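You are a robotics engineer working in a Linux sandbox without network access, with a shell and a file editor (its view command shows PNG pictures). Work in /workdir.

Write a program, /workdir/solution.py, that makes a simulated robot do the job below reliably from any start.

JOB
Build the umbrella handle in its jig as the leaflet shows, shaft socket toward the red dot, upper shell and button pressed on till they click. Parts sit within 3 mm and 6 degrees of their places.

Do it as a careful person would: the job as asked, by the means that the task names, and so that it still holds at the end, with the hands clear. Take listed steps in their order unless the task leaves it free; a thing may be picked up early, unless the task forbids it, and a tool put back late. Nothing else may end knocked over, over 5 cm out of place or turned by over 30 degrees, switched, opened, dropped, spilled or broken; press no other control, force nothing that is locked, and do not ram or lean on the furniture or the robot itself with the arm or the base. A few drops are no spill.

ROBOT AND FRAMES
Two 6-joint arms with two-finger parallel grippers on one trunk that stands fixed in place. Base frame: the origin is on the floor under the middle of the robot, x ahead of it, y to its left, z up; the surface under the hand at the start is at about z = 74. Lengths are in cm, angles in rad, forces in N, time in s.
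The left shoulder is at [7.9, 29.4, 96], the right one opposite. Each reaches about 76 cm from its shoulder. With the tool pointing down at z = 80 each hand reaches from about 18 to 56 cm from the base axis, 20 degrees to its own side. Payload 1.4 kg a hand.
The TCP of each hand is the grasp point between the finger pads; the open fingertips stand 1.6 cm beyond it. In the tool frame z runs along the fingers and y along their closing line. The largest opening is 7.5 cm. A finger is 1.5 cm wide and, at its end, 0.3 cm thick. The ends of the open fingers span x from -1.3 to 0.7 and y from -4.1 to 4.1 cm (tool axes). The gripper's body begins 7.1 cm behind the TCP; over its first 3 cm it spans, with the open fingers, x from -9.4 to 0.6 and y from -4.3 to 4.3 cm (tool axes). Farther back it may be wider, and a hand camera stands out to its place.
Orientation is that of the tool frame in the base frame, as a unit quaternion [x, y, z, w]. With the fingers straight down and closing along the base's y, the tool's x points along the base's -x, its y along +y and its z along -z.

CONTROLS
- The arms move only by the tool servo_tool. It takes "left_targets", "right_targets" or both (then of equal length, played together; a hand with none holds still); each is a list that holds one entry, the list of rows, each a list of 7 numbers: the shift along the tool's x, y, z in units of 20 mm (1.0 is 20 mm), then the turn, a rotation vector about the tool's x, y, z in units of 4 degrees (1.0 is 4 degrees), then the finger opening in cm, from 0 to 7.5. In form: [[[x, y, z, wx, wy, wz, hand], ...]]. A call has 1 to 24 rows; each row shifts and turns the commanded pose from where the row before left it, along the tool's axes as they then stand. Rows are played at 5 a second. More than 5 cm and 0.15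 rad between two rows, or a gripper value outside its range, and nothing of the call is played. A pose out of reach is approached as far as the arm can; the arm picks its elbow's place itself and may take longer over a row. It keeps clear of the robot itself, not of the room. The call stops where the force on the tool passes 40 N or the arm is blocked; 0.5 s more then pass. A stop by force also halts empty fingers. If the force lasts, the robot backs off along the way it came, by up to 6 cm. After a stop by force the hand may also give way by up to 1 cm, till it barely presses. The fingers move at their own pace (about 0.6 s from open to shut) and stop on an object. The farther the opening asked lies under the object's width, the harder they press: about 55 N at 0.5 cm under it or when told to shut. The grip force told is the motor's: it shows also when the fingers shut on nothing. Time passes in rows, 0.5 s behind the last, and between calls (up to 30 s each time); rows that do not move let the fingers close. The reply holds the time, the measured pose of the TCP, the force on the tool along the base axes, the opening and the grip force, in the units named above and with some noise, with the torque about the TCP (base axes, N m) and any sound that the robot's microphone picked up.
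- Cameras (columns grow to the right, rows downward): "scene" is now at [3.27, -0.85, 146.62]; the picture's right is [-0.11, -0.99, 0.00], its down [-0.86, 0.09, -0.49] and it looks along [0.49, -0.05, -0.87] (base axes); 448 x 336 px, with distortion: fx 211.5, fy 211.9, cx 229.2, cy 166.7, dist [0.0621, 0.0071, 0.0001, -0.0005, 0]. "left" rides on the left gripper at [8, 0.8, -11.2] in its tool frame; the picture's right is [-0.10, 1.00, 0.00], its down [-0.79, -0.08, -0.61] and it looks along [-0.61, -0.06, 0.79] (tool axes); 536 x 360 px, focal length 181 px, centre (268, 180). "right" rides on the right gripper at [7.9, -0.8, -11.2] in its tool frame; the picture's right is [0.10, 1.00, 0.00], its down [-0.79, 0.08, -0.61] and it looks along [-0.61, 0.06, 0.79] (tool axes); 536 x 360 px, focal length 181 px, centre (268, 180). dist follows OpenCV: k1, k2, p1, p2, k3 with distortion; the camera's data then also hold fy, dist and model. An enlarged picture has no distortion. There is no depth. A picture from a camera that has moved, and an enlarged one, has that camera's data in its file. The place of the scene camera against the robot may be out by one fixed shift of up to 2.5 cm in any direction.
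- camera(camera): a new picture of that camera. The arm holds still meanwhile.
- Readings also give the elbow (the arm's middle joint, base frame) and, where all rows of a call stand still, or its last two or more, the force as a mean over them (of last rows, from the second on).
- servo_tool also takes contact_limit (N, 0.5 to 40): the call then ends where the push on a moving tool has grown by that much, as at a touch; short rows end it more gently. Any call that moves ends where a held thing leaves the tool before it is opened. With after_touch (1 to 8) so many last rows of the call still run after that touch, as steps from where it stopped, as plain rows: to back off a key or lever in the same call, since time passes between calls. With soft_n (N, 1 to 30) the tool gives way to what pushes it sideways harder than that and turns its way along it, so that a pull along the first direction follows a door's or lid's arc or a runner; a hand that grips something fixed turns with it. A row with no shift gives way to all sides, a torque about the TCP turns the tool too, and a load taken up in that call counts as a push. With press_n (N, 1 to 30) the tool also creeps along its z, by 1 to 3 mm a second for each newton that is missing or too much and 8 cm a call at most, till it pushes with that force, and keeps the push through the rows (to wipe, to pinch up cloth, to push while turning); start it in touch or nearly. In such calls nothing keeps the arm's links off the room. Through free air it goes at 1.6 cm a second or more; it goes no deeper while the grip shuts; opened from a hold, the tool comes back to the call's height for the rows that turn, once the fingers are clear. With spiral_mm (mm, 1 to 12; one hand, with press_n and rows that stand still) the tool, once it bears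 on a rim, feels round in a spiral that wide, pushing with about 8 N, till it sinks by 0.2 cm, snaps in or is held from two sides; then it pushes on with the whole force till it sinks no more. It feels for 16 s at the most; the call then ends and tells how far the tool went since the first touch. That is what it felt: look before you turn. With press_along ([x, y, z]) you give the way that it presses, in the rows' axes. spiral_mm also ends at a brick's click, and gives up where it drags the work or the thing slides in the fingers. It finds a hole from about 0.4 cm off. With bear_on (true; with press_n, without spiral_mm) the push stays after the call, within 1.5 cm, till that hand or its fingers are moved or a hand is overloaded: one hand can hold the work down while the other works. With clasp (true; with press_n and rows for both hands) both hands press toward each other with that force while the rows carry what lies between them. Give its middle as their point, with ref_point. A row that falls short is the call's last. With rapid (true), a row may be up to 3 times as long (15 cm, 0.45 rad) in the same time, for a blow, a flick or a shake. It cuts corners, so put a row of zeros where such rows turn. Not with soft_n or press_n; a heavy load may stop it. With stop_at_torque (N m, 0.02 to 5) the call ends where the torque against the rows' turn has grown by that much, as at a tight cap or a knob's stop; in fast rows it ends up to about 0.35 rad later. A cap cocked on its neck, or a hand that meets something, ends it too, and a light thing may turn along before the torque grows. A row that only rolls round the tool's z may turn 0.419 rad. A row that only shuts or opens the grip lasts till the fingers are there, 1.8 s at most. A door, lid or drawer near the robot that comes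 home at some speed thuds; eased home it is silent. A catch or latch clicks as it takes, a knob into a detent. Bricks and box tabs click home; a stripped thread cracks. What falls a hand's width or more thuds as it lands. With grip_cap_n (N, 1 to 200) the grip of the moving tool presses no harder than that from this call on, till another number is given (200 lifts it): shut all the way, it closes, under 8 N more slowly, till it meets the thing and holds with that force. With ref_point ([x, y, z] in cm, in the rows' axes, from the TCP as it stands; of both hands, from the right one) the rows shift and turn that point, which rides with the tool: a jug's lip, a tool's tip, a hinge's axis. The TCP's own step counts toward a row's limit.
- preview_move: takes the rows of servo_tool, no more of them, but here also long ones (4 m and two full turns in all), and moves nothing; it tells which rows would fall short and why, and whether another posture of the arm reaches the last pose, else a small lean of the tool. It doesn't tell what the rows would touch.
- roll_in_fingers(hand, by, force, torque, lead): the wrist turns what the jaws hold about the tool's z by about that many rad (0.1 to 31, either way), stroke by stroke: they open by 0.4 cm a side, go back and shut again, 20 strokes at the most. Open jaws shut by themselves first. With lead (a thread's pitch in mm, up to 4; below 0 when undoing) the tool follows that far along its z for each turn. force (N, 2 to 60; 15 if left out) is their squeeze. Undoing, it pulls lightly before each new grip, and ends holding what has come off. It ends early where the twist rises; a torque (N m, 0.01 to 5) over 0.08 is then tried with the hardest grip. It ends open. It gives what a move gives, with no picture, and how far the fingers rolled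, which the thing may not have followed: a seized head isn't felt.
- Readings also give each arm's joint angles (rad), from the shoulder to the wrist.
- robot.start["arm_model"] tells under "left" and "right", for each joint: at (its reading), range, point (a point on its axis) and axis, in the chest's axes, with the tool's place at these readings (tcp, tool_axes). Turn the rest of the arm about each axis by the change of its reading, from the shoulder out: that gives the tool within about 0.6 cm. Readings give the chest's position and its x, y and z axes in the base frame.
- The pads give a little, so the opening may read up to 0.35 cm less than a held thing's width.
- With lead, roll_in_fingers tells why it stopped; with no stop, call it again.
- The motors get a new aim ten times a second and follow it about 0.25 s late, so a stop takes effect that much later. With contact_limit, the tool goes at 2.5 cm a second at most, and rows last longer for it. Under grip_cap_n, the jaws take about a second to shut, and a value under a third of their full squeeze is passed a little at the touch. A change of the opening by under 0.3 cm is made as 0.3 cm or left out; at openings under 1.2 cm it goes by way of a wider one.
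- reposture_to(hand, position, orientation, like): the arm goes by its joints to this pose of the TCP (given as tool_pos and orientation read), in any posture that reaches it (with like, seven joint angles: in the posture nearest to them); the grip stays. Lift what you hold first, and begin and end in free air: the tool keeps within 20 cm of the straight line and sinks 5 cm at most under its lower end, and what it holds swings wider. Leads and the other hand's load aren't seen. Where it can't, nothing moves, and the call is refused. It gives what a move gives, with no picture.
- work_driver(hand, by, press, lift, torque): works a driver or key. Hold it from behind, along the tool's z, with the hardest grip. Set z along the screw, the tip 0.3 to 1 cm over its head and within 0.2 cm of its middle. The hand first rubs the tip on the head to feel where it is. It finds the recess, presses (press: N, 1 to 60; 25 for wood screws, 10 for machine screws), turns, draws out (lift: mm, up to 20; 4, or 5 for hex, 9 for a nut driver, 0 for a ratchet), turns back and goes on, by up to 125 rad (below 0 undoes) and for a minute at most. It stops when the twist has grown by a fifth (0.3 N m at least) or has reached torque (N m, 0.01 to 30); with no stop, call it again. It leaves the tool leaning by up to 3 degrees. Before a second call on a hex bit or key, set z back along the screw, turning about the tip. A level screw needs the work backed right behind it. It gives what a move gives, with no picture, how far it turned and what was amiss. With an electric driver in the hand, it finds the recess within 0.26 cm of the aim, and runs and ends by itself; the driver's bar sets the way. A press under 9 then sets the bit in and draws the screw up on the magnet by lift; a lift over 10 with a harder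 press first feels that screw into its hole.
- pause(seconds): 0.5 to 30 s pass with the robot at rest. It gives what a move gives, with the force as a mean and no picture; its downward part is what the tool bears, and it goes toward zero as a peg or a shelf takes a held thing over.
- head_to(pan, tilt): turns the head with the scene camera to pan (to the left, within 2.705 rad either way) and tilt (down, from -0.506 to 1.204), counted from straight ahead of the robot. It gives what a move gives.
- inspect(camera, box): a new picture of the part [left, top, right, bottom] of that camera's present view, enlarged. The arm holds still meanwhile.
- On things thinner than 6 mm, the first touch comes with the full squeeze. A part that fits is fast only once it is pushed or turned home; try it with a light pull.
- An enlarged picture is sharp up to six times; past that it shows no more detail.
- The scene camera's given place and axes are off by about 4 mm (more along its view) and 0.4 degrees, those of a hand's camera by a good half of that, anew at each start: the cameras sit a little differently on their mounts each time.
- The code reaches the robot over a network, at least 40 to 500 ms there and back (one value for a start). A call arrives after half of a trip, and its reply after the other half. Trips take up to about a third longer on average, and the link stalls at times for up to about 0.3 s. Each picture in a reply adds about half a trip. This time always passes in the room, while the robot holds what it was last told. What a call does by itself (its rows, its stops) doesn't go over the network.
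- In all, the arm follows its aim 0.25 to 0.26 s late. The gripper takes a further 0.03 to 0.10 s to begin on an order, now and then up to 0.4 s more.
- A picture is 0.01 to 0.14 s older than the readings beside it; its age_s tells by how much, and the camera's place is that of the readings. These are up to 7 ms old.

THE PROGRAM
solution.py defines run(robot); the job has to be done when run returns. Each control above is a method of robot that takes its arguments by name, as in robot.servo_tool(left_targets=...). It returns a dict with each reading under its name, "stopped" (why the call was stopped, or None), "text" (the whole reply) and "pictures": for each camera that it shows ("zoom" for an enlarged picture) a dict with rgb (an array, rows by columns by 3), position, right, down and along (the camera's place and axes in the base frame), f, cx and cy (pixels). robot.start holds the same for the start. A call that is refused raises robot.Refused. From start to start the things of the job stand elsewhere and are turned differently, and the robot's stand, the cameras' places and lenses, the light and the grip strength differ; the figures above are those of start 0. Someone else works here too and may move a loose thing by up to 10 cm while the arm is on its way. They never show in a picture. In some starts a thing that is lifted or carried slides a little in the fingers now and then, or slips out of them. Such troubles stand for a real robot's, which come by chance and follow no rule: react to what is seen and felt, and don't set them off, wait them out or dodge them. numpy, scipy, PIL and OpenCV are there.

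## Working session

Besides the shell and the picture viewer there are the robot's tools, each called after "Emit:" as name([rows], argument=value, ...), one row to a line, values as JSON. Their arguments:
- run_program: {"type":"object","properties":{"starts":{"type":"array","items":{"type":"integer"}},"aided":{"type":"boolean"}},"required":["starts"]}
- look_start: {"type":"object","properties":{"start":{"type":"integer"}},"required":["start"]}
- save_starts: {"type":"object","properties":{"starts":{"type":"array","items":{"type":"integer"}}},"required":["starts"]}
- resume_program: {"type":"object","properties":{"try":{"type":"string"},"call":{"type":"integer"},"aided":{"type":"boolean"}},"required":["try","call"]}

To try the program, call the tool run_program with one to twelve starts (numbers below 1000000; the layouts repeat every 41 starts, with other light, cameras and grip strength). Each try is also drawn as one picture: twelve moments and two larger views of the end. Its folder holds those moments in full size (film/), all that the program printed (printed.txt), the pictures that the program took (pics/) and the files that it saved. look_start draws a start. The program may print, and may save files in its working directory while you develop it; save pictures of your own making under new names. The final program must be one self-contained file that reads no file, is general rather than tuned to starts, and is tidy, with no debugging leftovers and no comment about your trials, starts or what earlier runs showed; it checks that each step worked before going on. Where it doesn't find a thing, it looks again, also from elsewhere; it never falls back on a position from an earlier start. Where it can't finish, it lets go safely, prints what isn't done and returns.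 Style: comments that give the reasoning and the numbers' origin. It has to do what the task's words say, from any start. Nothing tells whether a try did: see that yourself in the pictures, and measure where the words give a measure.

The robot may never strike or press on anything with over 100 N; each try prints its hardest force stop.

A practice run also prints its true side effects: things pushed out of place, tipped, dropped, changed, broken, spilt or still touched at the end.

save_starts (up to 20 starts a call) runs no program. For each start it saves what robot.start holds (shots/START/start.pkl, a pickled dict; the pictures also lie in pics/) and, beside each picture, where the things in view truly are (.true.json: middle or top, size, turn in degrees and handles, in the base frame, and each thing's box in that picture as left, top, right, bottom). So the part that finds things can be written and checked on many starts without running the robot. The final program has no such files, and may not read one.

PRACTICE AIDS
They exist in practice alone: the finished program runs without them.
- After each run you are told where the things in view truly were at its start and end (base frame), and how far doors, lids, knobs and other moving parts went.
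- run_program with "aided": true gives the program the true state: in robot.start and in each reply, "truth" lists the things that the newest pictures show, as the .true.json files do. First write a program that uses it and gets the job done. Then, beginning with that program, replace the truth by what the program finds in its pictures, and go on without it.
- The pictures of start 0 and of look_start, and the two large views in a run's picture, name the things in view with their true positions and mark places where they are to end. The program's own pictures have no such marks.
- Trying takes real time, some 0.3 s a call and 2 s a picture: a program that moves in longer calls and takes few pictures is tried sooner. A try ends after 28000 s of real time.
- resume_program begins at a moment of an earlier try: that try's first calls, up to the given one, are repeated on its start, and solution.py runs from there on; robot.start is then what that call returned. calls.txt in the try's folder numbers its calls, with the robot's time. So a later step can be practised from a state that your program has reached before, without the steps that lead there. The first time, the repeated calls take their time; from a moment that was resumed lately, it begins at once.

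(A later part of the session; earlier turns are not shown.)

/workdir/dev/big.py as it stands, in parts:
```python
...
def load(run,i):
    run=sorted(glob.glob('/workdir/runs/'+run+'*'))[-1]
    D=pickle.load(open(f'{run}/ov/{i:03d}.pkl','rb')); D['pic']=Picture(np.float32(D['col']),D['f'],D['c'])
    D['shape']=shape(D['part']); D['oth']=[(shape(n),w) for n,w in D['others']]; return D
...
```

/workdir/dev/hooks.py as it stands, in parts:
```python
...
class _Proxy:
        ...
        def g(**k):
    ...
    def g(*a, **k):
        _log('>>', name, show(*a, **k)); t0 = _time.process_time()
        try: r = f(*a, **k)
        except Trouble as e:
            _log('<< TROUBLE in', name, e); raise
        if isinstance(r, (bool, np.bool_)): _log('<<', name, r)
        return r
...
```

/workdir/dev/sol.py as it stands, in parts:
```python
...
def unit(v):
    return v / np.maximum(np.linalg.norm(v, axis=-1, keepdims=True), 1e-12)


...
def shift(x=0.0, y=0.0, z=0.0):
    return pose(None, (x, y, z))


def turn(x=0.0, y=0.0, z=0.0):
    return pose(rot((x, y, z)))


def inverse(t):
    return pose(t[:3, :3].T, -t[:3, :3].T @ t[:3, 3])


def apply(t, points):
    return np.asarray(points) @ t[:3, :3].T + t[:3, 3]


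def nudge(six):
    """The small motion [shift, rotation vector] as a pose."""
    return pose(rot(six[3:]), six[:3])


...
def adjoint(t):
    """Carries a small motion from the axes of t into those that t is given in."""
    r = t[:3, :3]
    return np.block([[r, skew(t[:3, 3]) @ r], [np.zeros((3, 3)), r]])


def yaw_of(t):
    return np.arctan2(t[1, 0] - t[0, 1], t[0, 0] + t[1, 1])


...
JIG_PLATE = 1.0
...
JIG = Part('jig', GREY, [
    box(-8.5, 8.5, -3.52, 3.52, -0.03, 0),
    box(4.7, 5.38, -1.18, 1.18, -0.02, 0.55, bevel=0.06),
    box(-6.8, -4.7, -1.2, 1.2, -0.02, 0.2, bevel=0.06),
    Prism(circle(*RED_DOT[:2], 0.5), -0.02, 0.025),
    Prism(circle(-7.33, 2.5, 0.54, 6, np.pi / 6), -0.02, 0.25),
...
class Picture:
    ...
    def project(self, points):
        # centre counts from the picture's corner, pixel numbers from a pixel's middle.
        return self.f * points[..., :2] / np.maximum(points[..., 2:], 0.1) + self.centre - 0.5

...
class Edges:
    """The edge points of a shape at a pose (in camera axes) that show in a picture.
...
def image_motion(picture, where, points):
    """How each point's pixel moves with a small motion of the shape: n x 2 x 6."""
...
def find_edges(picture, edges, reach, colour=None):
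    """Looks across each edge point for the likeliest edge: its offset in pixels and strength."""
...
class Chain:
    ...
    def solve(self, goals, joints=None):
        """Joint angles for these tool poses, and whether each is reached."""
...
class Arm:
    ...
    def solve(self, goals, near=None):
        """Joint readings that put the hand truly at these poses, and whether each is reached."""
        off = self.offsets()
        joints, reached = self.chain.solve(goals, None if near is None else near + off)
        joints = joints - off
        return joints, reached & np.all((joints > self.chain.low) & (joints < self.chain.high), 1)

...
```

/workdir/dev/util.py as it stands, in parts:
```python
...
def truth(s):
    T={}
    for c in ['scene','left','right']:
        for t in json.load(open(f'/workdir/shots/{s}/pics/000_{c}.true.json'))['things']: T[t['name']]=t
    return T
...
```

```bash
cd /workdir; cat src/80_job.py; cat dev/hooks.py; cat dev/x2.py; cat build.sh mk.sh
```

```text
# ----------------------------------------------------------------------------
# The job
# ----------------------------------------------------------------------------

class Hold:
    """A grip with its hand pose in the part's frame."""

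    def __init__(self, grip, yaw, pitch):
        self.grip, self.hand = grip, grip.hand(yaw, pitch)
        # Leaning by 15 degrees sets the pads squarest on a part.
        self.cost = ((pitch - 0.26) / 0.5) ** 2


def holds_of(step):
    # The gripper's body meets the table beyond -25 degrees, its camera beyond 48.
    flips = (0, np.pi) if step.part.turns == 1 else (0,)
    return [Hold(*each) for each in itertools.product(step.grips, flips, np.radians(np.arange(-20, 46, 5)))]


def repeats_of(part):
    """The turns about z that leave a part looking the same."""
    count = part.turns or 24
    return np.array([turn(z=2 * np.pi * i / count) for i in range(count)])


class Job:
    def __init__(self, robot):
        self.room = Room(robot)
        self.arms, self.things = self.room.arms, self.room.things

    # ---- Finding the things

    def survey(self):
        room = self.room
        for arm in self.arms:
            room.calibrate(arm)
        for arm in self.arms:
            room.park(arm)
        room.take_overview()
        if not room.find(room.scene, room.overview, JIG):
            raise Trouble('the jig is not in sight')
        room.find_leaflet()
        for part in (LOWER, UPPER, BUTTON, EYE, BLOCK, CATCH, SOCKET, SPRING):
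            room.find(room.scene, room.overview, part)
        room.chart()
        for arm in self.arms:
            self.learn_arm(arm)
            room.park(arm)
        room.chart()

    def learn_arm(self, arm):
        """Looks at the jig from three sides, which tells the errors of the joints and the head."""
        room, jig = self.room, self.things[JIG]
        used = np.zeros((0, 6))
        for distance, elevations in ((30, (60, 75)), (25, (55, 70)), (23, (45, 60))):
            goals, joints, costs, _ = room.viewpoints(arm, jig.pose[:3, 3], distance, elevations)
            if not len(goals):
                continue
            for old in used:
                costs = costs + 2 * np.exp(-np.linalg.norm(joints - old, axis=1))
            best = costs.argmin()
            room.travel(arm, goals[best], joints[best])
            used = np.vstack([used, joints[best]])
            room.look(arm.camera, jig)

    # ---- Planning

    def rate(self, arm, hands, openings, skip):
        """The cost of each hand pose (infinite if it cannot be had), and its posture."""
        joints, reached = arm.solve(hands)
        costs = np.full(len(hands), np.inf)
        reached &= arm.solve(raised(hands, 4.0), joints)[1]
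        if reached.any():
            openings = np.broadcast_to(openings, len(hands))[reached]
            gaps = self.room.clearance(arm, joints[reached], openings, skip=skip, mind_other=False)
            costs[reached] = np.where(gaps > 0.03, arm.chain.strain(joints[reached])
                                      + 8 * np.maximum(0, 0.6 - gaps), np.inf)
        return costs, joints

    def rate_holds(self, arm, step, holds, where, placing):
        """For each hold on the part at where: the least cost, and the part's turn that gives it."""
        repeats = repeats_of(step.part)
        hands = np.array([raised(where @ repeats @ hold.hand, hold.grip.lift * placing) for hold in holds])
        spare = RELEASE_SPARE if placing else PICK_SPARE
        openings = np.repeat([hold.grip.width + spare for hold in holds], len(repeats))
        costs = self.rate(arm, hands.reshape(-1, 4, 4), openings, [self.things[step.part]])[0]
        costs = costs.reshape(len(holds), -1)
        return costs.min(1), repeats[costs.argmin(1)]

    def seat_of(self, step):
        return self.things[step.base].pose @ step.seat

    def plan(self, step):
        """The best arm and hold to take the part straight to its seat: cost, arm, hold, turn."""
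        holds, options = holds_of(step), []
        for arm in self.arms:
            picks, repeats = self.rate_holds(arm, step, holds, self.things[step.part].pose, False)
            places = self.rate_holds(arm, step, holds, self.seat_of(step), True)[0]
            options += [(pick + place + hold.cost, arm, hold, repeat)
                        for pick, place, hold, repeat in zip(picks, places, holds, repeats)]
        return min(options, key=lambda option: option[0])

    # ---- Handling

    def steer(self, arm, error, tolerance, tries=6):
        """Shifts the hand till error() is within tolerance; the joints stick by a millimetre or two."""
        for _ in range(tries):
            miss = error()
            if np.all(np.abs(miss) <= tolerance):
                return True
            arm.glide(shift(*0.8 * miss) @ arm.aim)
        return bool(np.all(np.abs(error()) <= tolerance))

    def pick(self, step, arm, hold, repeat):
        room, thing, grip = self.room, self.things[step.part], hold.grip

        def goal(height=0.0):
            return raised(thing.pose @ repeat @ hold.hand, height)

        room.travel(arm, goal(4.0))
        arm.grip(grip.width + PICK_SPARE)
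        room.let_slide(thing, 0.2, 0.05)
        if not room.look(arm.camera, thing, 0.7):
            raise Trouble(f'the {step.part.name} is not where it was')
        arm.move(goal(step.part.high[2] - grip.tips + 0.5))
        if not room.look(arm.camera, thing, 0.7):
            raise Trouble(f'the {step.part.name} is not where it was')
        arm.move(goal(0.15), pace=0.4)
        room.look(arm.camera, thing)
        self.steer(arm, lambda: (goal() - arm.pose)[:3, 3], (0.12, 0.12, 0.07))
        room.look(arm.camera, thing)
        arm.grip(max(grip.width - 1.0, 0), grip_cap_n=GRIP_FORCE)
        if not -0.4 < arm.gap - grip.width < 0.2:
            raise Trouble(f'the fingers did not close on the {step.part.name}')
        thing.hand_over(arm)
        arm.held = thing
        # The jaws have drawn it to their middle and may have turned it a little.
        thing.local = shift(y=-apply(thing.local, (grip.x, 0, step.part.middle[2]))[1]) @ thing.local
        thing.loosen((0.05, 0.05, 0.03, 0.02, 0.02, 0.04))
        arm.move(raised(arm.pose, 2.0), pace=0.5)
        room.look(arm.camera, thing)

    def watch(self, arm, step):
        """Measures the step's part against its base, both in one picture."""
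        room, thing, base = self.room, self.things[step.part], self.things[step.base]
        points = np.vstack([apply(each.pose, each.part.corners) for each in (thing, self.things[LOWER])])
        picture = room.snap(arm.camera, points, 0.4)
        return room.observe(arm.camera, picture, base) & room.observe(arm.camera, picture, thing)

    def place(self, step, arm, grip):
        room, thing, base = self.room, self.things[step.part], self.things[step.base]
        hands = raised(self.seat_of(step) @ repeats_of(step.part) @ inverse(thing.local), grip.lift)
        costs = self.rate(arm, hands, grip.width + RELEASE_SPARE, [thing])[0]
        repeat = repeats_of(step.part)[costs.argmin()]

        def goal(height):
            return raised(self.seat_of(step) @ repeat @ inverse(thing.local), height)

        def error(height):
            return apply(self.seat_of(step), (0, 0, height)) - thing.pose[:3, 3]

        room.travel(arm, goal(step.entry + 2.0))
        thing.loosen((0.05, 0.05, 0.05, 0.02, 0.02, 0.02))
        room.look(arm.camera, self.things[JIG])
        room.look(arm.camera, thing)
        self.watch(arm, step)
        arm.move(goal(step.entry + 0.3), pace=0.4)
        self.watch(arm, step)
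        self.insert(step, arm, grip, error)
        self.watch(arm, step)
        if step.clicks:
            self.press(arm)
        arm.aim = arm.reading
        arm.grip(grip.width + RELEASE_SPARE)
        arm.held = None
        thing.restart(base, step.seat @ repeat, (0.08, 0.08, 0.15, 0.04, 0.04, 0.04))
        arm.move(raised(arm.pose, 3.5), pace=0.5)
        room.look(arm.camera, self.things[JIG])
        self.watch(arm, step)

    def press(self, arm):
        down = -arm.pose[2, :3]
        for force in (8, 16, 24, 30):
            reply = arm.play([arm.aim] * 10, press_n=force, press_along=[float(v) for v in down])
            if 'click' in reply['text']:
                return True

    def insert(self, step, arm, grip, error):
        """Lowers the part in short steps, and wiggles it where it bears on a rim."""
        free_lag = (arm.reading - arm.aim)[2, 3]
        radii = [0.3, 0.5, 0.7]
        for _ in range(40):
            miss = error(grip.lift)
            if miss[2] > -0.08:
                return
            lag = (arm.reading - arm.aim)[:3, 3]
            if lag[2] > free_lag + 0.55:
                if not radii:
                    break
                angles = np.arange(20) * 0.9
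                sizes = radii.pop(0) * np.sin(np.linspace(0.3, np.pi, 20))
                arm.play([shift(size * np.cos(a), size * np.sin(a)) @ arm.aim for a, size in zip(angles, sizes)]
                         + [arm.aim] * 3)
                self.watch(arm, step)
                continue
            aside = 0.7 * miss[:2]
            # Against a wall the aim would run away, and the part would bind.
            aside[(np.abs(lag[:2]) > 0.5) & (aside * lag[:2] < 0)] = 0
            above = -error(step.entry)[2]
            waiting = -0.05 < above < 0.35 and np.linalg.norm(miss[:2]) > 0.06
            down = 0.0 if waiting else min(0.2 if above > -0.2 else 0.3, 0.05 - miss[2])
            arm.glide(shift(*aside, -down) @ arm.aim, rest=2)
        raise Trouble(f'the {step.part.name} does not go in')

    def find_again(self, part, arm):
        room, thing = self.room, self.things[part]
        around = thing.pose[:3, 3] + np.c_[circle(0, 0, 10, 8), np.zeros(8)]
        thing.seen = False
        picture = room.snap(arm.camera, around, part.radius)
        if picture is not None and room.find(arm.camera, picture, part):
            return
        for each in self.arms:
            room.park(each)
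        room.take_overview()
        if not room.find(room.scene, room.overview, part):
            raise Trouble(f'the {part.name} is not in sight')
        room.chart()

    def install(self, step):
        for attempt in range(3):
            cost, arm, hold, repeat = self.plan(step)
            self.room.park(self.room.other(arm))
            if np.isinf(cost):
                raise Trouble(f'no way to take the {step.part.name} to its place')
            try:
                self.pick(step, arm, hold, repeat)
                break
            except Trouble:
                arm.grip(hold.grip.width + PICK_SPARE)
                arm.move(raised(arm.pose, 4.0))
                self.find_again(step.part, arm)
        self.place(step, arm, hold.grip)


# How much wider than a part the fingers open to take it and to let it go.
PICK_SPARE, RELEASE_SPARE = 1.4, 0.5
GRIP_FORCE = 30


def run(robot):
    job = Job(robot)
    job.survey()
    for step in STEPS:
        job.install(step)

# ======================= DEBUG HOOKS (development only) =======================
import sys as _sys, time as _time, traceback as _tb, pickle as _pk, os as _os
np.set_printoptions(precision=3, suppress=True, linewidth=220)
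_LOG = open('log.txt', 'w')
_S = dict(n=0, calls=0, clock=0.0, truth={}, reply=None, img=0)
_os.makedirs('ov', exist_ok=True)
def _log(*a):
    print(f"[{_S['calls']:4d} {_S['clock']:7.1f}]", *a, file=_LOG); _LOG.flush()
class _Proxy:
    def __init__(s, r): s._r = r; s.start = r.start; s.Refused = r.Refused
    def __getattr__(s, name):
        f = getattr(s._r, name)
        def g(**k):
            rep = f(**k); _S['calls'] += 1; _S['reply'] = rep
            _S['clock'] = rep.get('clock', _S['clock'])
            if rep.get('truth'):
                tr = rep['truth']
                _S['truth'].update(tr if isinstance(tr, dict) else {t['name']: t for t in tr})
            if name != 'inspect':
                opt = {a: b for a, b in k.items() if 'targets' not in a}
                side = 'left' if 'left_targets' in k else 'right'
                extra = [l for l in rep['text'].splitlines() if any(w in l.lower() for w in ('sound', 'click', 'thud', 'stop', 'short', 'slid', 'left the', 'heard', 'crack'))]
                if opt or rep['stopped'] or extra or _S.get('verbose'):
                    _log('   ', name, side, opt, 'STOP' if rep['stopped'] else '', rep['stopped'] or '', extra, 'pos', rep.get(side + '_tool_pos'), 'F', rep.get(side + '_mean force', rep.get(side + '_ft_force')), 'gap', rep.get(side + '_finger_gap'), rep.get(side + '_gripper_force'))
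            return rep
        return g
def _bgr(pic, g=180): return np.ascontiguousarray(np.clip(pic.colours * np.array([1.05, 1, .82]) * g, 0, 255).astype(np.uint8)[:, :, ::-1])
def _crop(pic, shape, T, T0, others=(), size=360, txt='', pad=1.35):
    c = pic.project(apply(T, shape.middle)); r = pad * shape.radius * pic.f / T[2, 3] + 6; s = size / (2 * r)
    A = np.array([[s, 0, size / 2 - s * c[0]], [0, s, size / 2 - s * c[1]]]); im = cv2.warpAffine(_bgr(pic), A, (size, size), flags=cv2.INTER_CUBIC)
    e = Edges(pic, shape, T, others)
    for (u, v), o in zip(e.pixels * s + A[:, 2], e.outline): cv2.circle(im, (int(round(u)), int(round(v))), 1 if size > 500 else 0, (0, 255, 0) if o else (255, 0, 255), -1)
    for i, t in enumerate(txt.split('\n')): cv2.putText(im, t, (2, 12 + 14 * i), 0, 0.42, (0, 255, 255), 1)
    return im
def _truth(part):
    for n, t in _S['truth'].items():
        if part.name in n: return t
def _terr(thing):
    t = _truth(thing.part)
    if not t: return ''
    c = apply(thing.pose, thing.part.corners); m = (c.min(0) + c.max(0)) / 2
    return f"est-true {m - t['centre']}"
_search_near = search_near
def search_near(picture, part, expected, covariance, others=()):
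    fit = _search_near(picture, part, expected, covariance, others); _S['fit'] = (fit, expected, covariance, others); return fit
_observe = Room.observe
def _obs(self, camera, picture, thing, *a, **k):
    _S['fit'] = None
    good = _observe(self, camera, picture, thing, *a, **k)
    if _S['fit'] is None:
        _log('observe', camera.name, thing.part.name, 'no picture'); return good
    fit, exp, cov, others = _S['fit']; off = between(exp, fit.pose); _S['img'] += 1
    m = off @ np.linalg.solve(cov, off)
    _log(f"#{_S['img']:03d} {camera.name:5s} {thing.part.name:12s} {'ok ' if good else 'BAD'} sup {fit.support:.2f} col {fit.colour:.2f} share {fit.share:.2f} chi {m:5.1f} d {fit.pose[2,3]:.0f} off {off[:3]} {np.degrees(off[3:]).round(1)}", _terr(thing) if _S.get('terr') else '')
    name = f"ov/{_S['img']:03d}"
    cv2.imwrite(name + '.jpg', _crop(picture, thing.part, fit.pose, exp, others, txt=f"#{_S['img']} {camera.name} {thing.part.name} {'ok' if good else 'BAD'}\nsup {fit.support:.2f} col {fit.colour:.2f} chi {m:.0f}"), [1, 92])
    names = {id(v): k for k, v in globals().items() if isinstance(v, Shape)}; names.update({id(v): k for k, v in FINGERS.items()})
    _pk.dump(dict(col=np.float16(picture.colours), f=picture.f, c=picture.centre, part=names[id(thing.part)], exp=exp, cov=cov, fit=fit.pose, cam=camera.pose, camname=camera.name, good=good,
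                  others=[(names[id(s)], w) for s, w in others], truth=dict(_S['truth'])), open(name + '.pkl', 'wb'))
    return good
Room.observe = _obs
_watch = Job.watch
def _wt(self, arm, step):
    r = _watch(self, arm, step); T = inverse(self.seat_of(step)) @ self.things[step.part].pose
    _log('   watch', r, 'rel', T[:3, 3], np.degrees(rot_vector(T[:3, :3])).round(1)); return r
Job.watch = _wt
def _wrap(cls, name, show=lambda *a, **k: ''):
    f = getattr(cls, name, None)
    if f is None: return
    def g(*a, **k):
        _log('>>', name, show(*a, **k)); t0 = _time.process_time()
        try: r = f(*a, **k)
        except Trouble as e:
            _log('<< TROUBLE in', name, e); raise
        if isinstance(r, (bool, np.bool_)): _log('<<', name, r)
        return r
    setattr(cls, name, g)
def _desc(*a, **k):
    out = []
    for x in a[1:]:
        if isinstance(x, Step): out.append(x.part.name)
        elif isinstance(x, Part): out.append(x.name)
        elif isinstance(x, Thing): out.append(x.part.name)
        elif isinstance(x, Arm): out.append(x.side)
        elif isinstance(x, Camera): out.append(x.name)
        elif isinstance(x, Hold): out.append(f'w{x.grip.width} pitch {np.degrees(np.arccos(-x.hand[2,2])):.0f}')
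        elif isinstance(x, np.ndarray) and x.shape == (4, 4): out.append(str(x[:3, 3].round(1)))
    return ' '.join(out)
for _c, _ns in ((Room, 'calibrate travel find take_overview'), (Job, ' '.join(n for n in vars(Job) if not n.startswith('_') and not n.startswith('rate') and n not in ('seat_of', 'steer', 'watch') and callable(getattr(Job, n))))):
    for _n in _ns.split(): _wrap(_c, _n, _desc)
_glide = Arm.glide
def _gl(self, aim, *a, **k):
    r = _glide(self, aim, *a, **k); rep = _S['reply']
    d = (self.reading - self.aim)[:3, 3]; job = _S.get('job'); rel = ''
    if self.held and job:
        st = [s for s in STEPS if s.part is self.held.part][0]; T = inverse(job.seat_of(st)) @ self.held.pose
        if np.linalg.norm(T[:3, 3]) < 6: rel = f'rel {T[:3,3]} {np.degrees(rot_vector(T[:3,:3])).round(1)}'
    _log(' gl', self.side[0], self.pose[:3, 3].round(2), 'r-a', d.round(2), 'dq', np.int32((self.joints - self.chain.solve(self.aim[None], self.joints)[0][0]) * 1e3), 'F', rep.get(self.side + '_mean force'), 'gap', self.gap, rel)
    return r
Arm.glide = _gl
_init = Job.__init__
def _ini(self, *a): _init(self, *a); _S['job'] = self
Job.__init__ = _ini
def _named():
    d = {k: v for k, v in globals().items() if isinstance(v, (Shape, type)) and not k.startswith('_') and k != 'Rotation'}
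    d.update({f'F{k}': v for k, v in FINGERS.items()}); d.update({f'S{i}': v for i, v in enumerate(STEPS)})
    d.update({f'G{i}_{j}': g for i, v in enumerate(STEPS) for j, g in enumerate(v.grips)})
    d['robot'] = _S['proxy']; return d
def _checkpoint(job, tag):
    ids = {id(v): k for k, v in _named().items()}
    class P(_pk.Pickler):
        def persistent_id(s, o): return ids.get(id(o))
    if job.room.overview is not None: job.room.overview.cache = {}
    with open(f"ck_{tag}_{_S['calls']}.pkl", 'wb') as f: P(f).dump((job, _S['calls'], _S['img']))
    _log('CHECKPOINT', tag, _S['calls'])
def _restore(path):
    d = _named()
    class U(_pk.Unpickler):
        def persistent_load(s, k): return d[k]
    job, _S['calls'], _S['img'] = U(open(path, 'rb')).load(); _S['job'] = job; return job
_install = Job.install
def _inst(self, step):
    _checkpoint(self, STEPS.index(step)); return _install(self, step)
Job.install = _inst
_run = run
def run(robot):
    t0 = _time.time()
    _S['proxy'] = _Proxy(robot)
    try: globals().get('_custom', _run)(_S['proxy'])
    except Exception as e:
        _log(_tb.format_exc()); print('EXC', repr(e)[:200])
    print('calls', _S['calls'], 'clock', round(_S['clock']), 'real', round(_time.time() - t0), 'cpu', round(_time.process_time()))
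def _custom(robot):
    job=Job(robot); job.survey(); room=job.room; rng=np.random.default_rng(1); views=[]
    for step in STEPS:
        th=job.things[step.part]
        if not th.seen: continue
        holds=[h for h in holds_of(step)]
        used=[]
        for k in range(2):
            opts=[]
            for arm in job.arms:
                H=np.array([raised(th.pose@turn(z=y)@h.hand,3.0) for h in holds[::2] for y in np.arange(4)*np.pi/2])
                c,J=job.rate(arm,H,7.5,[])
                c=c+rng.random(len(c))*2+3*(np.abs(arm.joints-room.parking(arm)[1]).max()<0.2)
                for u in used: c=c+6*np.exp(-np.linalg.norm(H[:,:3,0]-u[:3,0],axis=1)**2/0.7)
                i=c.argmin(); opts.append((c[i],arm,H[i],J[i]))
            c,arm,H,J=min(opts,key=lambda o:o[0])
            if np.isinf(c): continue
            used.append(H)
            try:
                room.park(room.other(arm)); room.travel(arm,H,J)
                room.let_slide(th,0.2,0.05); first=_S['img']+1
                if not room.look(arm.camera,th): job.find_again(step.part,arm); views.append(('moved',step.part.name)); continue
                for o in job.things.values():
                    if o is th or o.part is LEAFLET or not o.seen: continue
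                    p=apply(inverse(arm.camera.pose),o.pose[:3,3])
                    if 5<p[2]<42 and abs(p[0]/p[2])<1.35 and abs(p[1]/p[2])<0.9 and np.linalg.norm(p)<45: room.look(arm.camera,o)
                views.append((first,_S['img']))
            except Trouble as e: _log('skip',e)
            _pk.dump(views,open('views.pkl','wb'))
#!/bin/sh
cd /workdir; python - <<'P'
import glob
s='\n'.join(open(f).read().rstrip('\n')+'\n\n' for f in sorted(glob.glob('src/*.py'))).rstrip('\n')+'\n'
compile(s,'solution','exec'); open('dev/sol.py','w').write(s); print(len(s.splitlines()),'lines')
P
#!/bin/sh
# dev build: solution.py = program + hooks + optional extra
cd /workdir; ./build.sh && cat dev/sol.py dev/hooks.py $1 > solution.py && python -c "import solution"
```

```bash
cd /workdir; ls shots | tr '\n' ' '; echo; cat dev/big.py; cat dev/util.py | head -60; python - <<'P'
import pickle,json,glob
for s in (6,38,0,21):
    v=pickle.load(open(f'runs/019_start{s}/views.pkl','rb')); print(s,v)
print(glob.glob('shots/6/**/*',recursive=True))
print(json.dumps(json.load(open(glob.glob('shots/6/**/*scene*.true.json',recursive=True)[0])))[:1500])
P
```

```text
0 1 10 11 12 13 14 15 16 17 18 19 2 20 21 22 23 24 25 26 27 28 29 3 30 31 32 33 34 35 36 37 38 39 4 5 6 7 8 9 
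from t import *
import sol
def shape(n): return FINGERS[n] if isinstance(n,int) else getattr(sol,n)
def load(run,i):
    run=sorted(glob.glob('/workdir/runs/'+run+'*'))[-1]
    D=pickle.load(open(f'{run}/ov/{i:03d}.pkl','rb')); D['pic']=Picture(np.float32(D['col']),D['f'],D['c'])
    D['shape']=shape(D['part']); D['oth']=[(shape(n),w) for n,w in D['others']]; return D
def draw(D,s=1.5,T=None,allb=True,gain=180,gamma=1):
    im=bgr(D['pic'],gain)
    if gamma!=1: im=np.uint8(255*(im/255)**gamma)
    im=cv2.resize(im,None,fx=s,fy=s,interpolation=cv2.INTER_CUBIC)
    bodies=[(D['shape'],D['fit'] if T is None else T)]+D['oth']
    for k,(sh,w) in enumerate(bodies if allb else bodies[:1]):
        e=Edges(D['pic'],sh,w,[b for b in bodies if b[1] is not w])
        for (u,v) in (e.pixels+0.5)*s-0.5: cv2.circle(im,(int(round(u)),int(round(v))),1 if k==0 else 0,(0,255,0) if k==0 else (0,0,255),-1)
    return im
if __name__=='__main__':
    ims=[draw(load(sys.argv[1],int(i)),float(sys.argv[4]) if len(sys.argv)>4 else 1.5) for i in sys.argv[2].split(',')]
    if os.path.exists('/workdir/tmp/a.png'): os.remove('/workdir/tmp/a.png')
    mont(ims,'/workdir/tmp/a.png',int(sys.argv[3]) if len(sys.argv)>3 else 2)
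import json,pickle,cv2,numpy as np
KEYS={'lower':'lower shell','upper':'upper shell','socket':'socket','spring':'spring','catch':'catch','block':'lock block','eye':'strap eye','button':'button'}
def truth(s):
    T={}
    for c in ['scene','left','right']:
        for t in json.load(open(f'/workdir/shots/{s}/pics/000_{c}.true.json'))['things']: T[t['name']]=t
    return T
def start(s): return pickle.load(open(f'/workdir/shots/{s}/start.pkl','rb'))
6 [(8, 15), (16, 18), (19, 26), (27, 29), (30, 31), (32, 38), (39, 41), (42, 47), (48, 50), (51, 56), ('moved', 'catch'), (58, 64), (65, 71)]
38 [(8, 8), (9, 13), (14, 21), (22, 28), (29, 35), (36, 41), (42, 43), (44, 44), (45, 50), (51, 52), (53, 60), (61, 68), (69, 76), (77, 80), (81, 86), (87, 93)]
0 [(8, 15), (16, 19), (20, 20), (21, 23), (24, 31), (32, 39), (40, 45), (46, 53), (54, 61), (62, 67), (68, 71), (72, 76), (77, 82), (83, 87)]
21 [(8, 13), (14, 16), (17, 22), (23, 29), (30, 32), (33, 34), (35, 41), (42, 49), (50, 55), (56, 57), (58, 66), (67, 70), (71, 76), (77, 83)]
['shots/6/start.pkl', 'shots/6/pics', 'shots/6/pics/000_scene.png', 'shots/6/pics/000_left.json', 'shots/6/pics/000_left.png', 'shots/6/pics/000_scene.json', 'shots/6/pics/000_scene.true.json', 'shots/6/pics/000_right.true.json', 'shots/6/pics/000_right.png', 'shots/6/pics/000_left.true.json', 'shots/6/pics/000_right.json']
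{"time_s": 0.0, "things": [{"name": "blue lower shell", "centre": [48.2, 19.2, 75.2], "size": [9.2, 3.8, 2.4], "yaw": -168.0, "tilt": 0, "foot_top_z": [74.0, 76.4], "box": [205, 121, 213, 141]}, {"name": "cream shaft socket", "centre": [29.7, 23.6, 75.0], "size": [3.4, 2.0, 2.0], "yaw": 55.0, "tilt": 0, "foot_top_z": [74.0, 76.0], "box": [178, 166, 188, 176]}, {"name": "white catch", "centre": [21.6, -11.8, 74.5], "size": [2.6, 1.4, 1.0], "yaw": 51.0, "tilt": 0, "foot_top_z": [74.0, 75.0], "box": [277, 211, 285, 220]}, {"name": "yellow lock block", "centre": [34.0, 13.2, 74.8], "size": [1.2, 1.8, 1.7], "yaw": -83.0, "tilt": 0, "foot_top_z": [74.0, 75.7], "box": [212, 162, 217, 169]}, {"name": "black strap eye", "centre": [42.5, -8.7, 74.5], "size": [3.2, 1.8, 1.0], "yaw": -35.0, "tilt": 0, "foot_top_z": [74.0, 75.0]}, {"name": "blue upper shell", "centre": [34.7, 4.6, 75.0], "size": [9.2, 3.8, 2.0], "yaw": -76.0, "tilt": 0, "foot_top_z": [74.0, 76.0], "box": [225, 163, 252, 175]}, {"name": "red button", "centre": [29.4, -5.2, 74.6], "size": [1.8, 1.8, 1.2], "yaw": -159.0, "tilt": 0, "foot_top_z": [74.0, 75.2], "box": [261, 186, 266, 191]}, {"name": "blue parts box", "centre": [28.0, -31.0, 76.0], "size": [11.0, 5.2, 4.0], "yaw": -86.0, "tilt": 0, "foot_top_z": [74.0, 78.0], "box": [325, 195, 368, 220]}, {"name": "yellow parts box", "centre": [38.0, -31.0, 76.0], "size": [11.0, 5.2, 4.0], "yaw": -93.0, "tilt": 0, "foot_top_z": [74.0, 78.0], "box": [325, 166, 366, 192]}, {"name
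```

```bash
cd /workdir/dev; cat t.py; cat > ba.py <<'P'
from big import *
from util import truth
import scipy.sparse as sp, scipy.sparse.linalg as spl
RUNS=[6,38,0,21]
def faces_of(sh):
    F=[]
    for i,p in enumerate(sh.prisms):
        for j,q in enumerate((p,*p.cuts)):
            n=len(q.normals)-2
            for k,(nn,o) in enumerate(zip(q.normals,q.offsets)):
                s=-1 if j else 1
                ax=np.abs(nn).max()>0.999
                if k<n and n>=20 and not (n==28 and ax): key=f'p{i}{"c%d"%j if j else ""} round'
                elif ax:
                    a=np.abs(nn).argmax(); v=o*nn[a]; sg=s*nn[a]
                    if a==1: sg*=np.sign(v); v=abs(v)
                    key=f'{"xyz"[a]}={v:.2f}{"+" if sg>0 else "-"}'
                else: key=f'p{i} slant'
                F.append((s*nn,s*o,key))
    return np.array([f[0] for f in F]),np.array([f[1] for f in F]),[f[2] for f in F]
def point_faces(sh):
    N,O,K=faces_of(sh); out=[]
    for n in (sh.one,sh.two):
        d=np.abs(sh.point@N.T-O)+np.linalg.norm(n[:,None]-N,axis=2)
        out.append([K[i] if d[r,i]<0.02 else None for r,i in enumerate(d.argmin(1))])
    return out
def load_all():
    V=[]
    for s in RUNS:
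        for v in pickle.load(open(f'/workdir/runs/019_start{s}/views.pkl','rb')):
            if v[0]=='moved': continue
            L=[load(f'019_start{s}',i) for i in range(v[0],v[1]+1)]
            for D,i in zip(L,range(v[0],v[1]+1)): D['id']=(s,i)
            L=[D for D in L if D['good']]
            if len(L)>=3: V.append((s,L))
    return V
if __name__=='__main__':
    V=load_all(); idx={}; prior=[]
    def slot(key,sig):
        if key not in idx: idx[key]=np.arange(len(prior),len(prior)+len(sig)); prior.extend(sig)
        return idx[key]
    cams=[]; parts={}; obs=[]; PF={}
    for vi,(s,L) in enumerate(V):
        cams.append(L[-1]['cam'].copy()); slot(('cam',vi),[2,2,2,.05,.05,.05]); T=truth(s)
        for D in L:
            sh=D['shape']; W=D['cam']@D['fit']; t=[t for n,t in T.items() if sh.name in n]
            c=apply(W,sh.middle); moved=not t or np.linalg.norm(c[:2]-t[0]['centre'][:2])>1.2
            key=(s,sh.name,bool(moved))
            if key not in parts:
                P=shift(*W[:2,3],74+(JIG_PLATE if sh is JIG else 0))@turn(z=yaw_of(W))
                if not moved: P=shift(*(t[0]['centre'][:2]-apply(P,sh.middle)[:2]))@P
                parts[key]=P; slot(key,[1,1,.3] if moved else [.03,.03,.3 if sh.turns else 1e-4])
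            if sh.name not in PF: PF[sh.name]=point_faces(sh)
            pic=D['pic']; e=Edges(pic,sh,D['fit'],D['oth']); off,st=find_edges(pic,e,3,sh.colour)
            clear=np.clip((st-0.008)/0.012,0,1)
            from scipy.spatial import cKDTree
            near=cKDTree(sh.point).query(e.points)[1]
            rows=[]
            for r,k in enumerate(near):
                a,b=PF[sh.name][0][k],PF[sh.name][1][k]; n1,n2=sh.one[k],sh.two[k]
                if a==b: d=[(a,unit(n1+n2))]
                else:
                    M=np.linalg.pinv(np.array([n1,n2])); d=[(a,M[:,0]),(b,M[:,1])]
                rows+= [(r,slot((sh.name,f),[0.04 if not (f=='z=0.00-' ) else 0.004])[0],dd) for f,dd in d if f]
            obs.append(dict(v=vi,key=key,D=D,e=e,tg=e.pixels+off[:,None]*e.normals,w=e.weights*clear*20/e.weights.sum(),rows=rows,sh=sh,
                            f=slot(('f',s,D['camname']),[0.005])[0],b=slot(('bias',sh.name),[0.3])[0]))
    jz=slot(('jigz',),[0.05])[0]
    prior=np.array(prior); x=np.zeros(len(prior)); print(len(V),'views',len(obs),'obs',len(x),'params')
    for it,width in enumerate([300,100,30,8,3,2,1.2,1,.8,.8,.8]):
        H=np.diag(1/prior**2); g=-x/prior**2; tot=[]
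        for o in obs:
            e,pic=o['e'],o['D']['pic']; ci,pi=idx[('cam',o['v'])],idx[o['key']]
            C=cams[o['v']]@nudge(x[ci]); P=parts[o['key']]@shift(*x[pi[:2]],x[jz]*(o['sh'] is JIG))@turn(z=x[pi[2]]*bool(o['sh'].turns)); W=inverse(C)@P
            if not o['sh'].turns:
                W=W@turn(z=yaw_of(inverse(W)@o['D']['fit']))
            elif o['sh'].turns==2 and abs(yaw_of(inverse(W)@o['D']['fit']))>2: W=W@turn(z=np.pi)
            pts=e.points.copy()
            for r,k,d in o['rows']: pts[r]+=x[k]*d
            px=pic.project(apply(W,pts)); rad=px+0.5-pic.centre; px=px+x[o['f']]*rad+(x[o['b']]*e.outline)[:,None]*e.normals
            res=np.sum((o['tg']-px)*e.normals,1); M=np.einsum('ni,nij->nj',e.normals,image_motion(pic,W,pts))
            J=np.zeros((len(res),len(x))); J[:,ci]=-M@adjoint(inverse(W)); Mp=M@adjoint(inverse(W)@inverse(C)@P); J[:,pi]=Mp[:,[0,1,5]]
            if not o['sh'].turns: J[:,pi[2]]=0
            if o['sh'] is JIG: J[:,jz]=M[:,2]
            J[:,o['f']]=np.sum(rad*e.normals,1); J[:,o['b']]=e.outline
            if width<10:
                for r,k,d in o['rows']: J[r,k]+=M[r,:3]@d
            w=o['w']/(1+(res/width)**2)**2/(0.6*min(width,3))**2
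            nz=np.flatnonzero(np.abs(J).sum(0)); Jn=J[:,nz]; H[np.ix_(nz,nz)]+=Jn.T@(Jn*w[:,None]); g[nz]+=Jn.T@(w*res); tot.append(np.average(np.abs(res)<1,weights=o['w']+1e-9)); o['res']=res; o['W']=W
        x+=np.linalg.solve(H,g); print(it,width,np.mean(tot).round(3))
    sd=np.sqrt(np.diag(np.linalg.inv(H)))
    last=None
    for k,i in sorted(((k,i) for k,i in idx.items() if isinstance(k[0],str) and k[0]!='cam'),key=lambda e:str(e[0])):
        if k[0] not in ('f','bias','jigz') and sd[i[0]]>0.025: continue
        if k[0]!=last: print(); print(k[0],end=': '); last=k[0]
        print(' '.join(map(str,k[1:])),f'{x[i[0]]:+.3f}({sd[i[0]]*1000:.0f})',end='; ')
    print()
    print('pos rms',np.sqrt(np.mean([x[idx[k]][:2]**2 for k in parts if not k[2]])))
    print('bad',[(o['D']['id'],o['sh'].name,round(t,2)) for o,t in zip(obs,tot) if t<0.5])
    pickle.dump([(o['D']['id'],o['W']) for o in obs],open('/workdir/tmp/ba.pkl','wb'))
P
time python ba.py
```

```text
import sys,glob,pickle,time,os
sys.path.insert(0,'/workdir'); from mont import mont
from sol import *
np.set_printoptions(precision=3, suppress=True, linewidth=200)
PARTS8=[LOWER,SOCKET,EYE,BLOCK,SPRING,CATCH,UPPER,BUTTON]
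def campose(p):
    U,_,V=np.linalg.svd(np.c_[p['right'],p['down'],p['along']]); return pose(U@V,p['position'])
def tpose(t): return shift(*t['centre'][:2],t['foot_top_z'][0])@turn(z=np.radians(t['yaw']))
def tget(truth,part):
    for n,t in truth.items():
        if part.name in n: return t
def bgr(pic,g=180): return np.ascontiguousarray(np.clip(pic.colours*np.array([1.05,1,.82])*g,0,255).astype(np.uint8)[:,:,::-1])
def crop(pic,shape,T,others=(),size=300,txt='',pad=1.25):
    c=pic.project(apply(T,shape.middle)); r=pad*shape.radius*pic.f/T[2,3]; s=size/(2*r)
    A=np.array([[s,0,size/2-s*c[0]],[0,s,size/2-s*c[1]]]); im=cv2.warpAffine(bgr(pic),A,(size,size),flags=cv2.INTER_CUBIC)
    e=Edges(pic,shape,T,others)
    for (u,v),o in zip(e.pixels*s+A[:,2],e.outline): cv2.circle(im,(int(round(u)),int(round(v))),0,(0,255,0) if o else (255,0,255),-1)
    cv2.putText(im,txt,(2,12),0,0.42,(0,255,255),1); return im
def mosaic(D):
    tiles=[l['pic'] for l in D['log'] if l['tag']=='tile']; rgb,f,c=stitch(tiles); i=c.astype(int)
    tab=commonest_colour(rgb[i[1]-120:i[1]+200:4,i[0]-200:i[0]+250:4])
    return Picture((rgb+DARK)/tab,f,c),campose(tiles[0]),tab
41 views 177 obs 489 params
0 300 0.042
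1 100 0.615
2 30 0.687
3 8 0.688
4 3 0.753
5 2 0.762
6 1.2 0.77
7 1 0.771
8 0.8 0.772
9 0.8 0.772
10 0.8 0.773

bias: button -0.402(160); catch +0.080(98); jig +0.044(110); lock block -0.348(97); lower shell +0.150(168); shaft socket +0.103(91); spring -0.176(112); strap eye -0.787(92); upper shell -0.049(129); 
button: p0 round -0.005(3); z=-0.00- +0.007(8); z=1.18+ -0.028(5); 
catch: p0c1 round +0.004(2); p1 slant +0.005(2); x=-1.30- +0.001(3); x=0.30+ -0.001(3); x=1.30+ -0.010(4); y=0.70+ +0.001(2); z=-0.00- -0.030(5); z=0.97+ +0.023(5); z=1.00+ -0.006(4); 
f: 0 left -0.001(2); 0 right -0.002(1); 21 left -0.002(1); 21 right -0.001(2); 38 right +0.000(1); 6 left +0.001(2); 6 right -0.000(1); 
jig: p3 round -0.002(11); p4 slant +0.002(8); p5 slant +0.002(7); x=-2.46+ +0.040(12); x=-3.58- -0.003(12); x=-4.70+ +0.032(14); x=-6.80- +0.007(15); x=-6.86+ +0.021(17); x=-7.80- -0.021(17); x=-8.50- -0.031(10); x=2.46- +0.029(11); x=3.58+ +0.014(11); x=4.70- +0.031(11); x=5.38+ +0.030(12); x=6.86- +0.012(15); x=7.80+ -0.007(16); x=8.50+ -0.023(9); y=1.18+ +0.014(9); y=1.20+ -0.005(10); y=1.98- +0.014(5); y=2.58+ +0.007(5); y=3.52+ +0.038(4); z=-0.03- +0.059(16); z=0.00+ -0.054(15); z=0.03+ -0.006(18); z=0.20+ +0.000(19); z=0.25+ +0.017(16); z=0.55+ +0.024(16); z=0.65+ +0.078(16); 
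jigz:  -0.001(15); 
lock block: x=-0.60- -0.011(9); x=0.60+ +0.019(9); y=0.90+ +0.007(1); z=-0.00- +0.014(4); z=1.70+ +0.004(4); 
lower shell: p0 round -0.011(6); p0c1 round +0.002(11); p1 round +0.004(4); x=-0.88- +0.011(9); x=-1.57+ +0.003(15); x=-1.81- +0.010(9); x=-3.11+ +0.016(12); x=-3.35- -0.007(8); x=-4.38+ +0.022(15); x=-4.60- -0.001(11); x=0.28+ -0.003(9); x=1.67- +0.014(12); x=1.92+ +0.030(11); x=4.20+ -0.017(12); x=4.38- +0.031(16); x=4.60+ +0.005(9); y=0.46- +0.009(8); y=0.76- +0.005(5); y=0.80- +0.006(11); y=0.96+ -0.006(5); y=0.96- +0.002(8); y=1.06- +0.002(5); y=1.16+ -0.011(7); y=1.26+ -0.016(5); y=1.68- -0.001(4); y=1.90+ -0.015(5); z=-0.00- -0.054(9); z=0.20+ +0.022(24); z=0.56+ +0.042(17); z=0.97+ +0.077(8); z=1.20+ +0.083(8); z=1.58+ +0.047(12); z=2.33+ -0.005(18); 
shaft socket: p2 round +0.005(2); p2c1 round -0.010(16); x=-1.30+ +0.001(13); x=-1.70- -0.011(13); x=0.07- +0.007(13); x=0.47+ -0.016(13); x=1.70+ -0.017(13); y=1.00+ -0.010(2); z=-0.00- -0.011(4); z=2.00+ -0.004(3); 
spring: p0 round +0.001(2); p0c1 round -0.006(2); z=-0.00- -0.014(5); z=0.90+ +0.010(4); 
strap eye: p2 round +0.003(2); p2c1 round +0.020(2); x=0.80- +0.035(3); x=1.60+ -0.045(3); y=0.40+ +0.005(3); y=0.90+ +0.000(2); z=-0.00- -0.003(5); z=0.97+ -0.015(4); z=1.00+ -0.034(5); 
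upper shell: p0 round -0.011(4); p1 round -0.012(3); p1c1 round +0.015(3); x=-4.38+ +0.008(25); x=-4.60- -0.012(5); x=4.38- +0.008(8); x=4.60+ -0.007(6); y=0.76- +0.023(6); y=1.68- +0.013(6); y=1.90+ -0.012(3); z=-0.00- -0.065(5); z=0.75- +0.037(9); z=1.30- -0.073(8); z=1.50+ +0.073(4); z=1.97+ +0.030(5); 
pos rms 0.025477598204746297
bad [((0, 62), 'spring', np.float64(0.47)), ((0, 77), 'upper shell', np.float64(0.11)), ((21, 75), 'spring', np.float64(0.36)), ((21, 82), 'spring', np.float64(0.47))]
real	0m18.329s
user	0m19.968s
sys	0m3.558s
```

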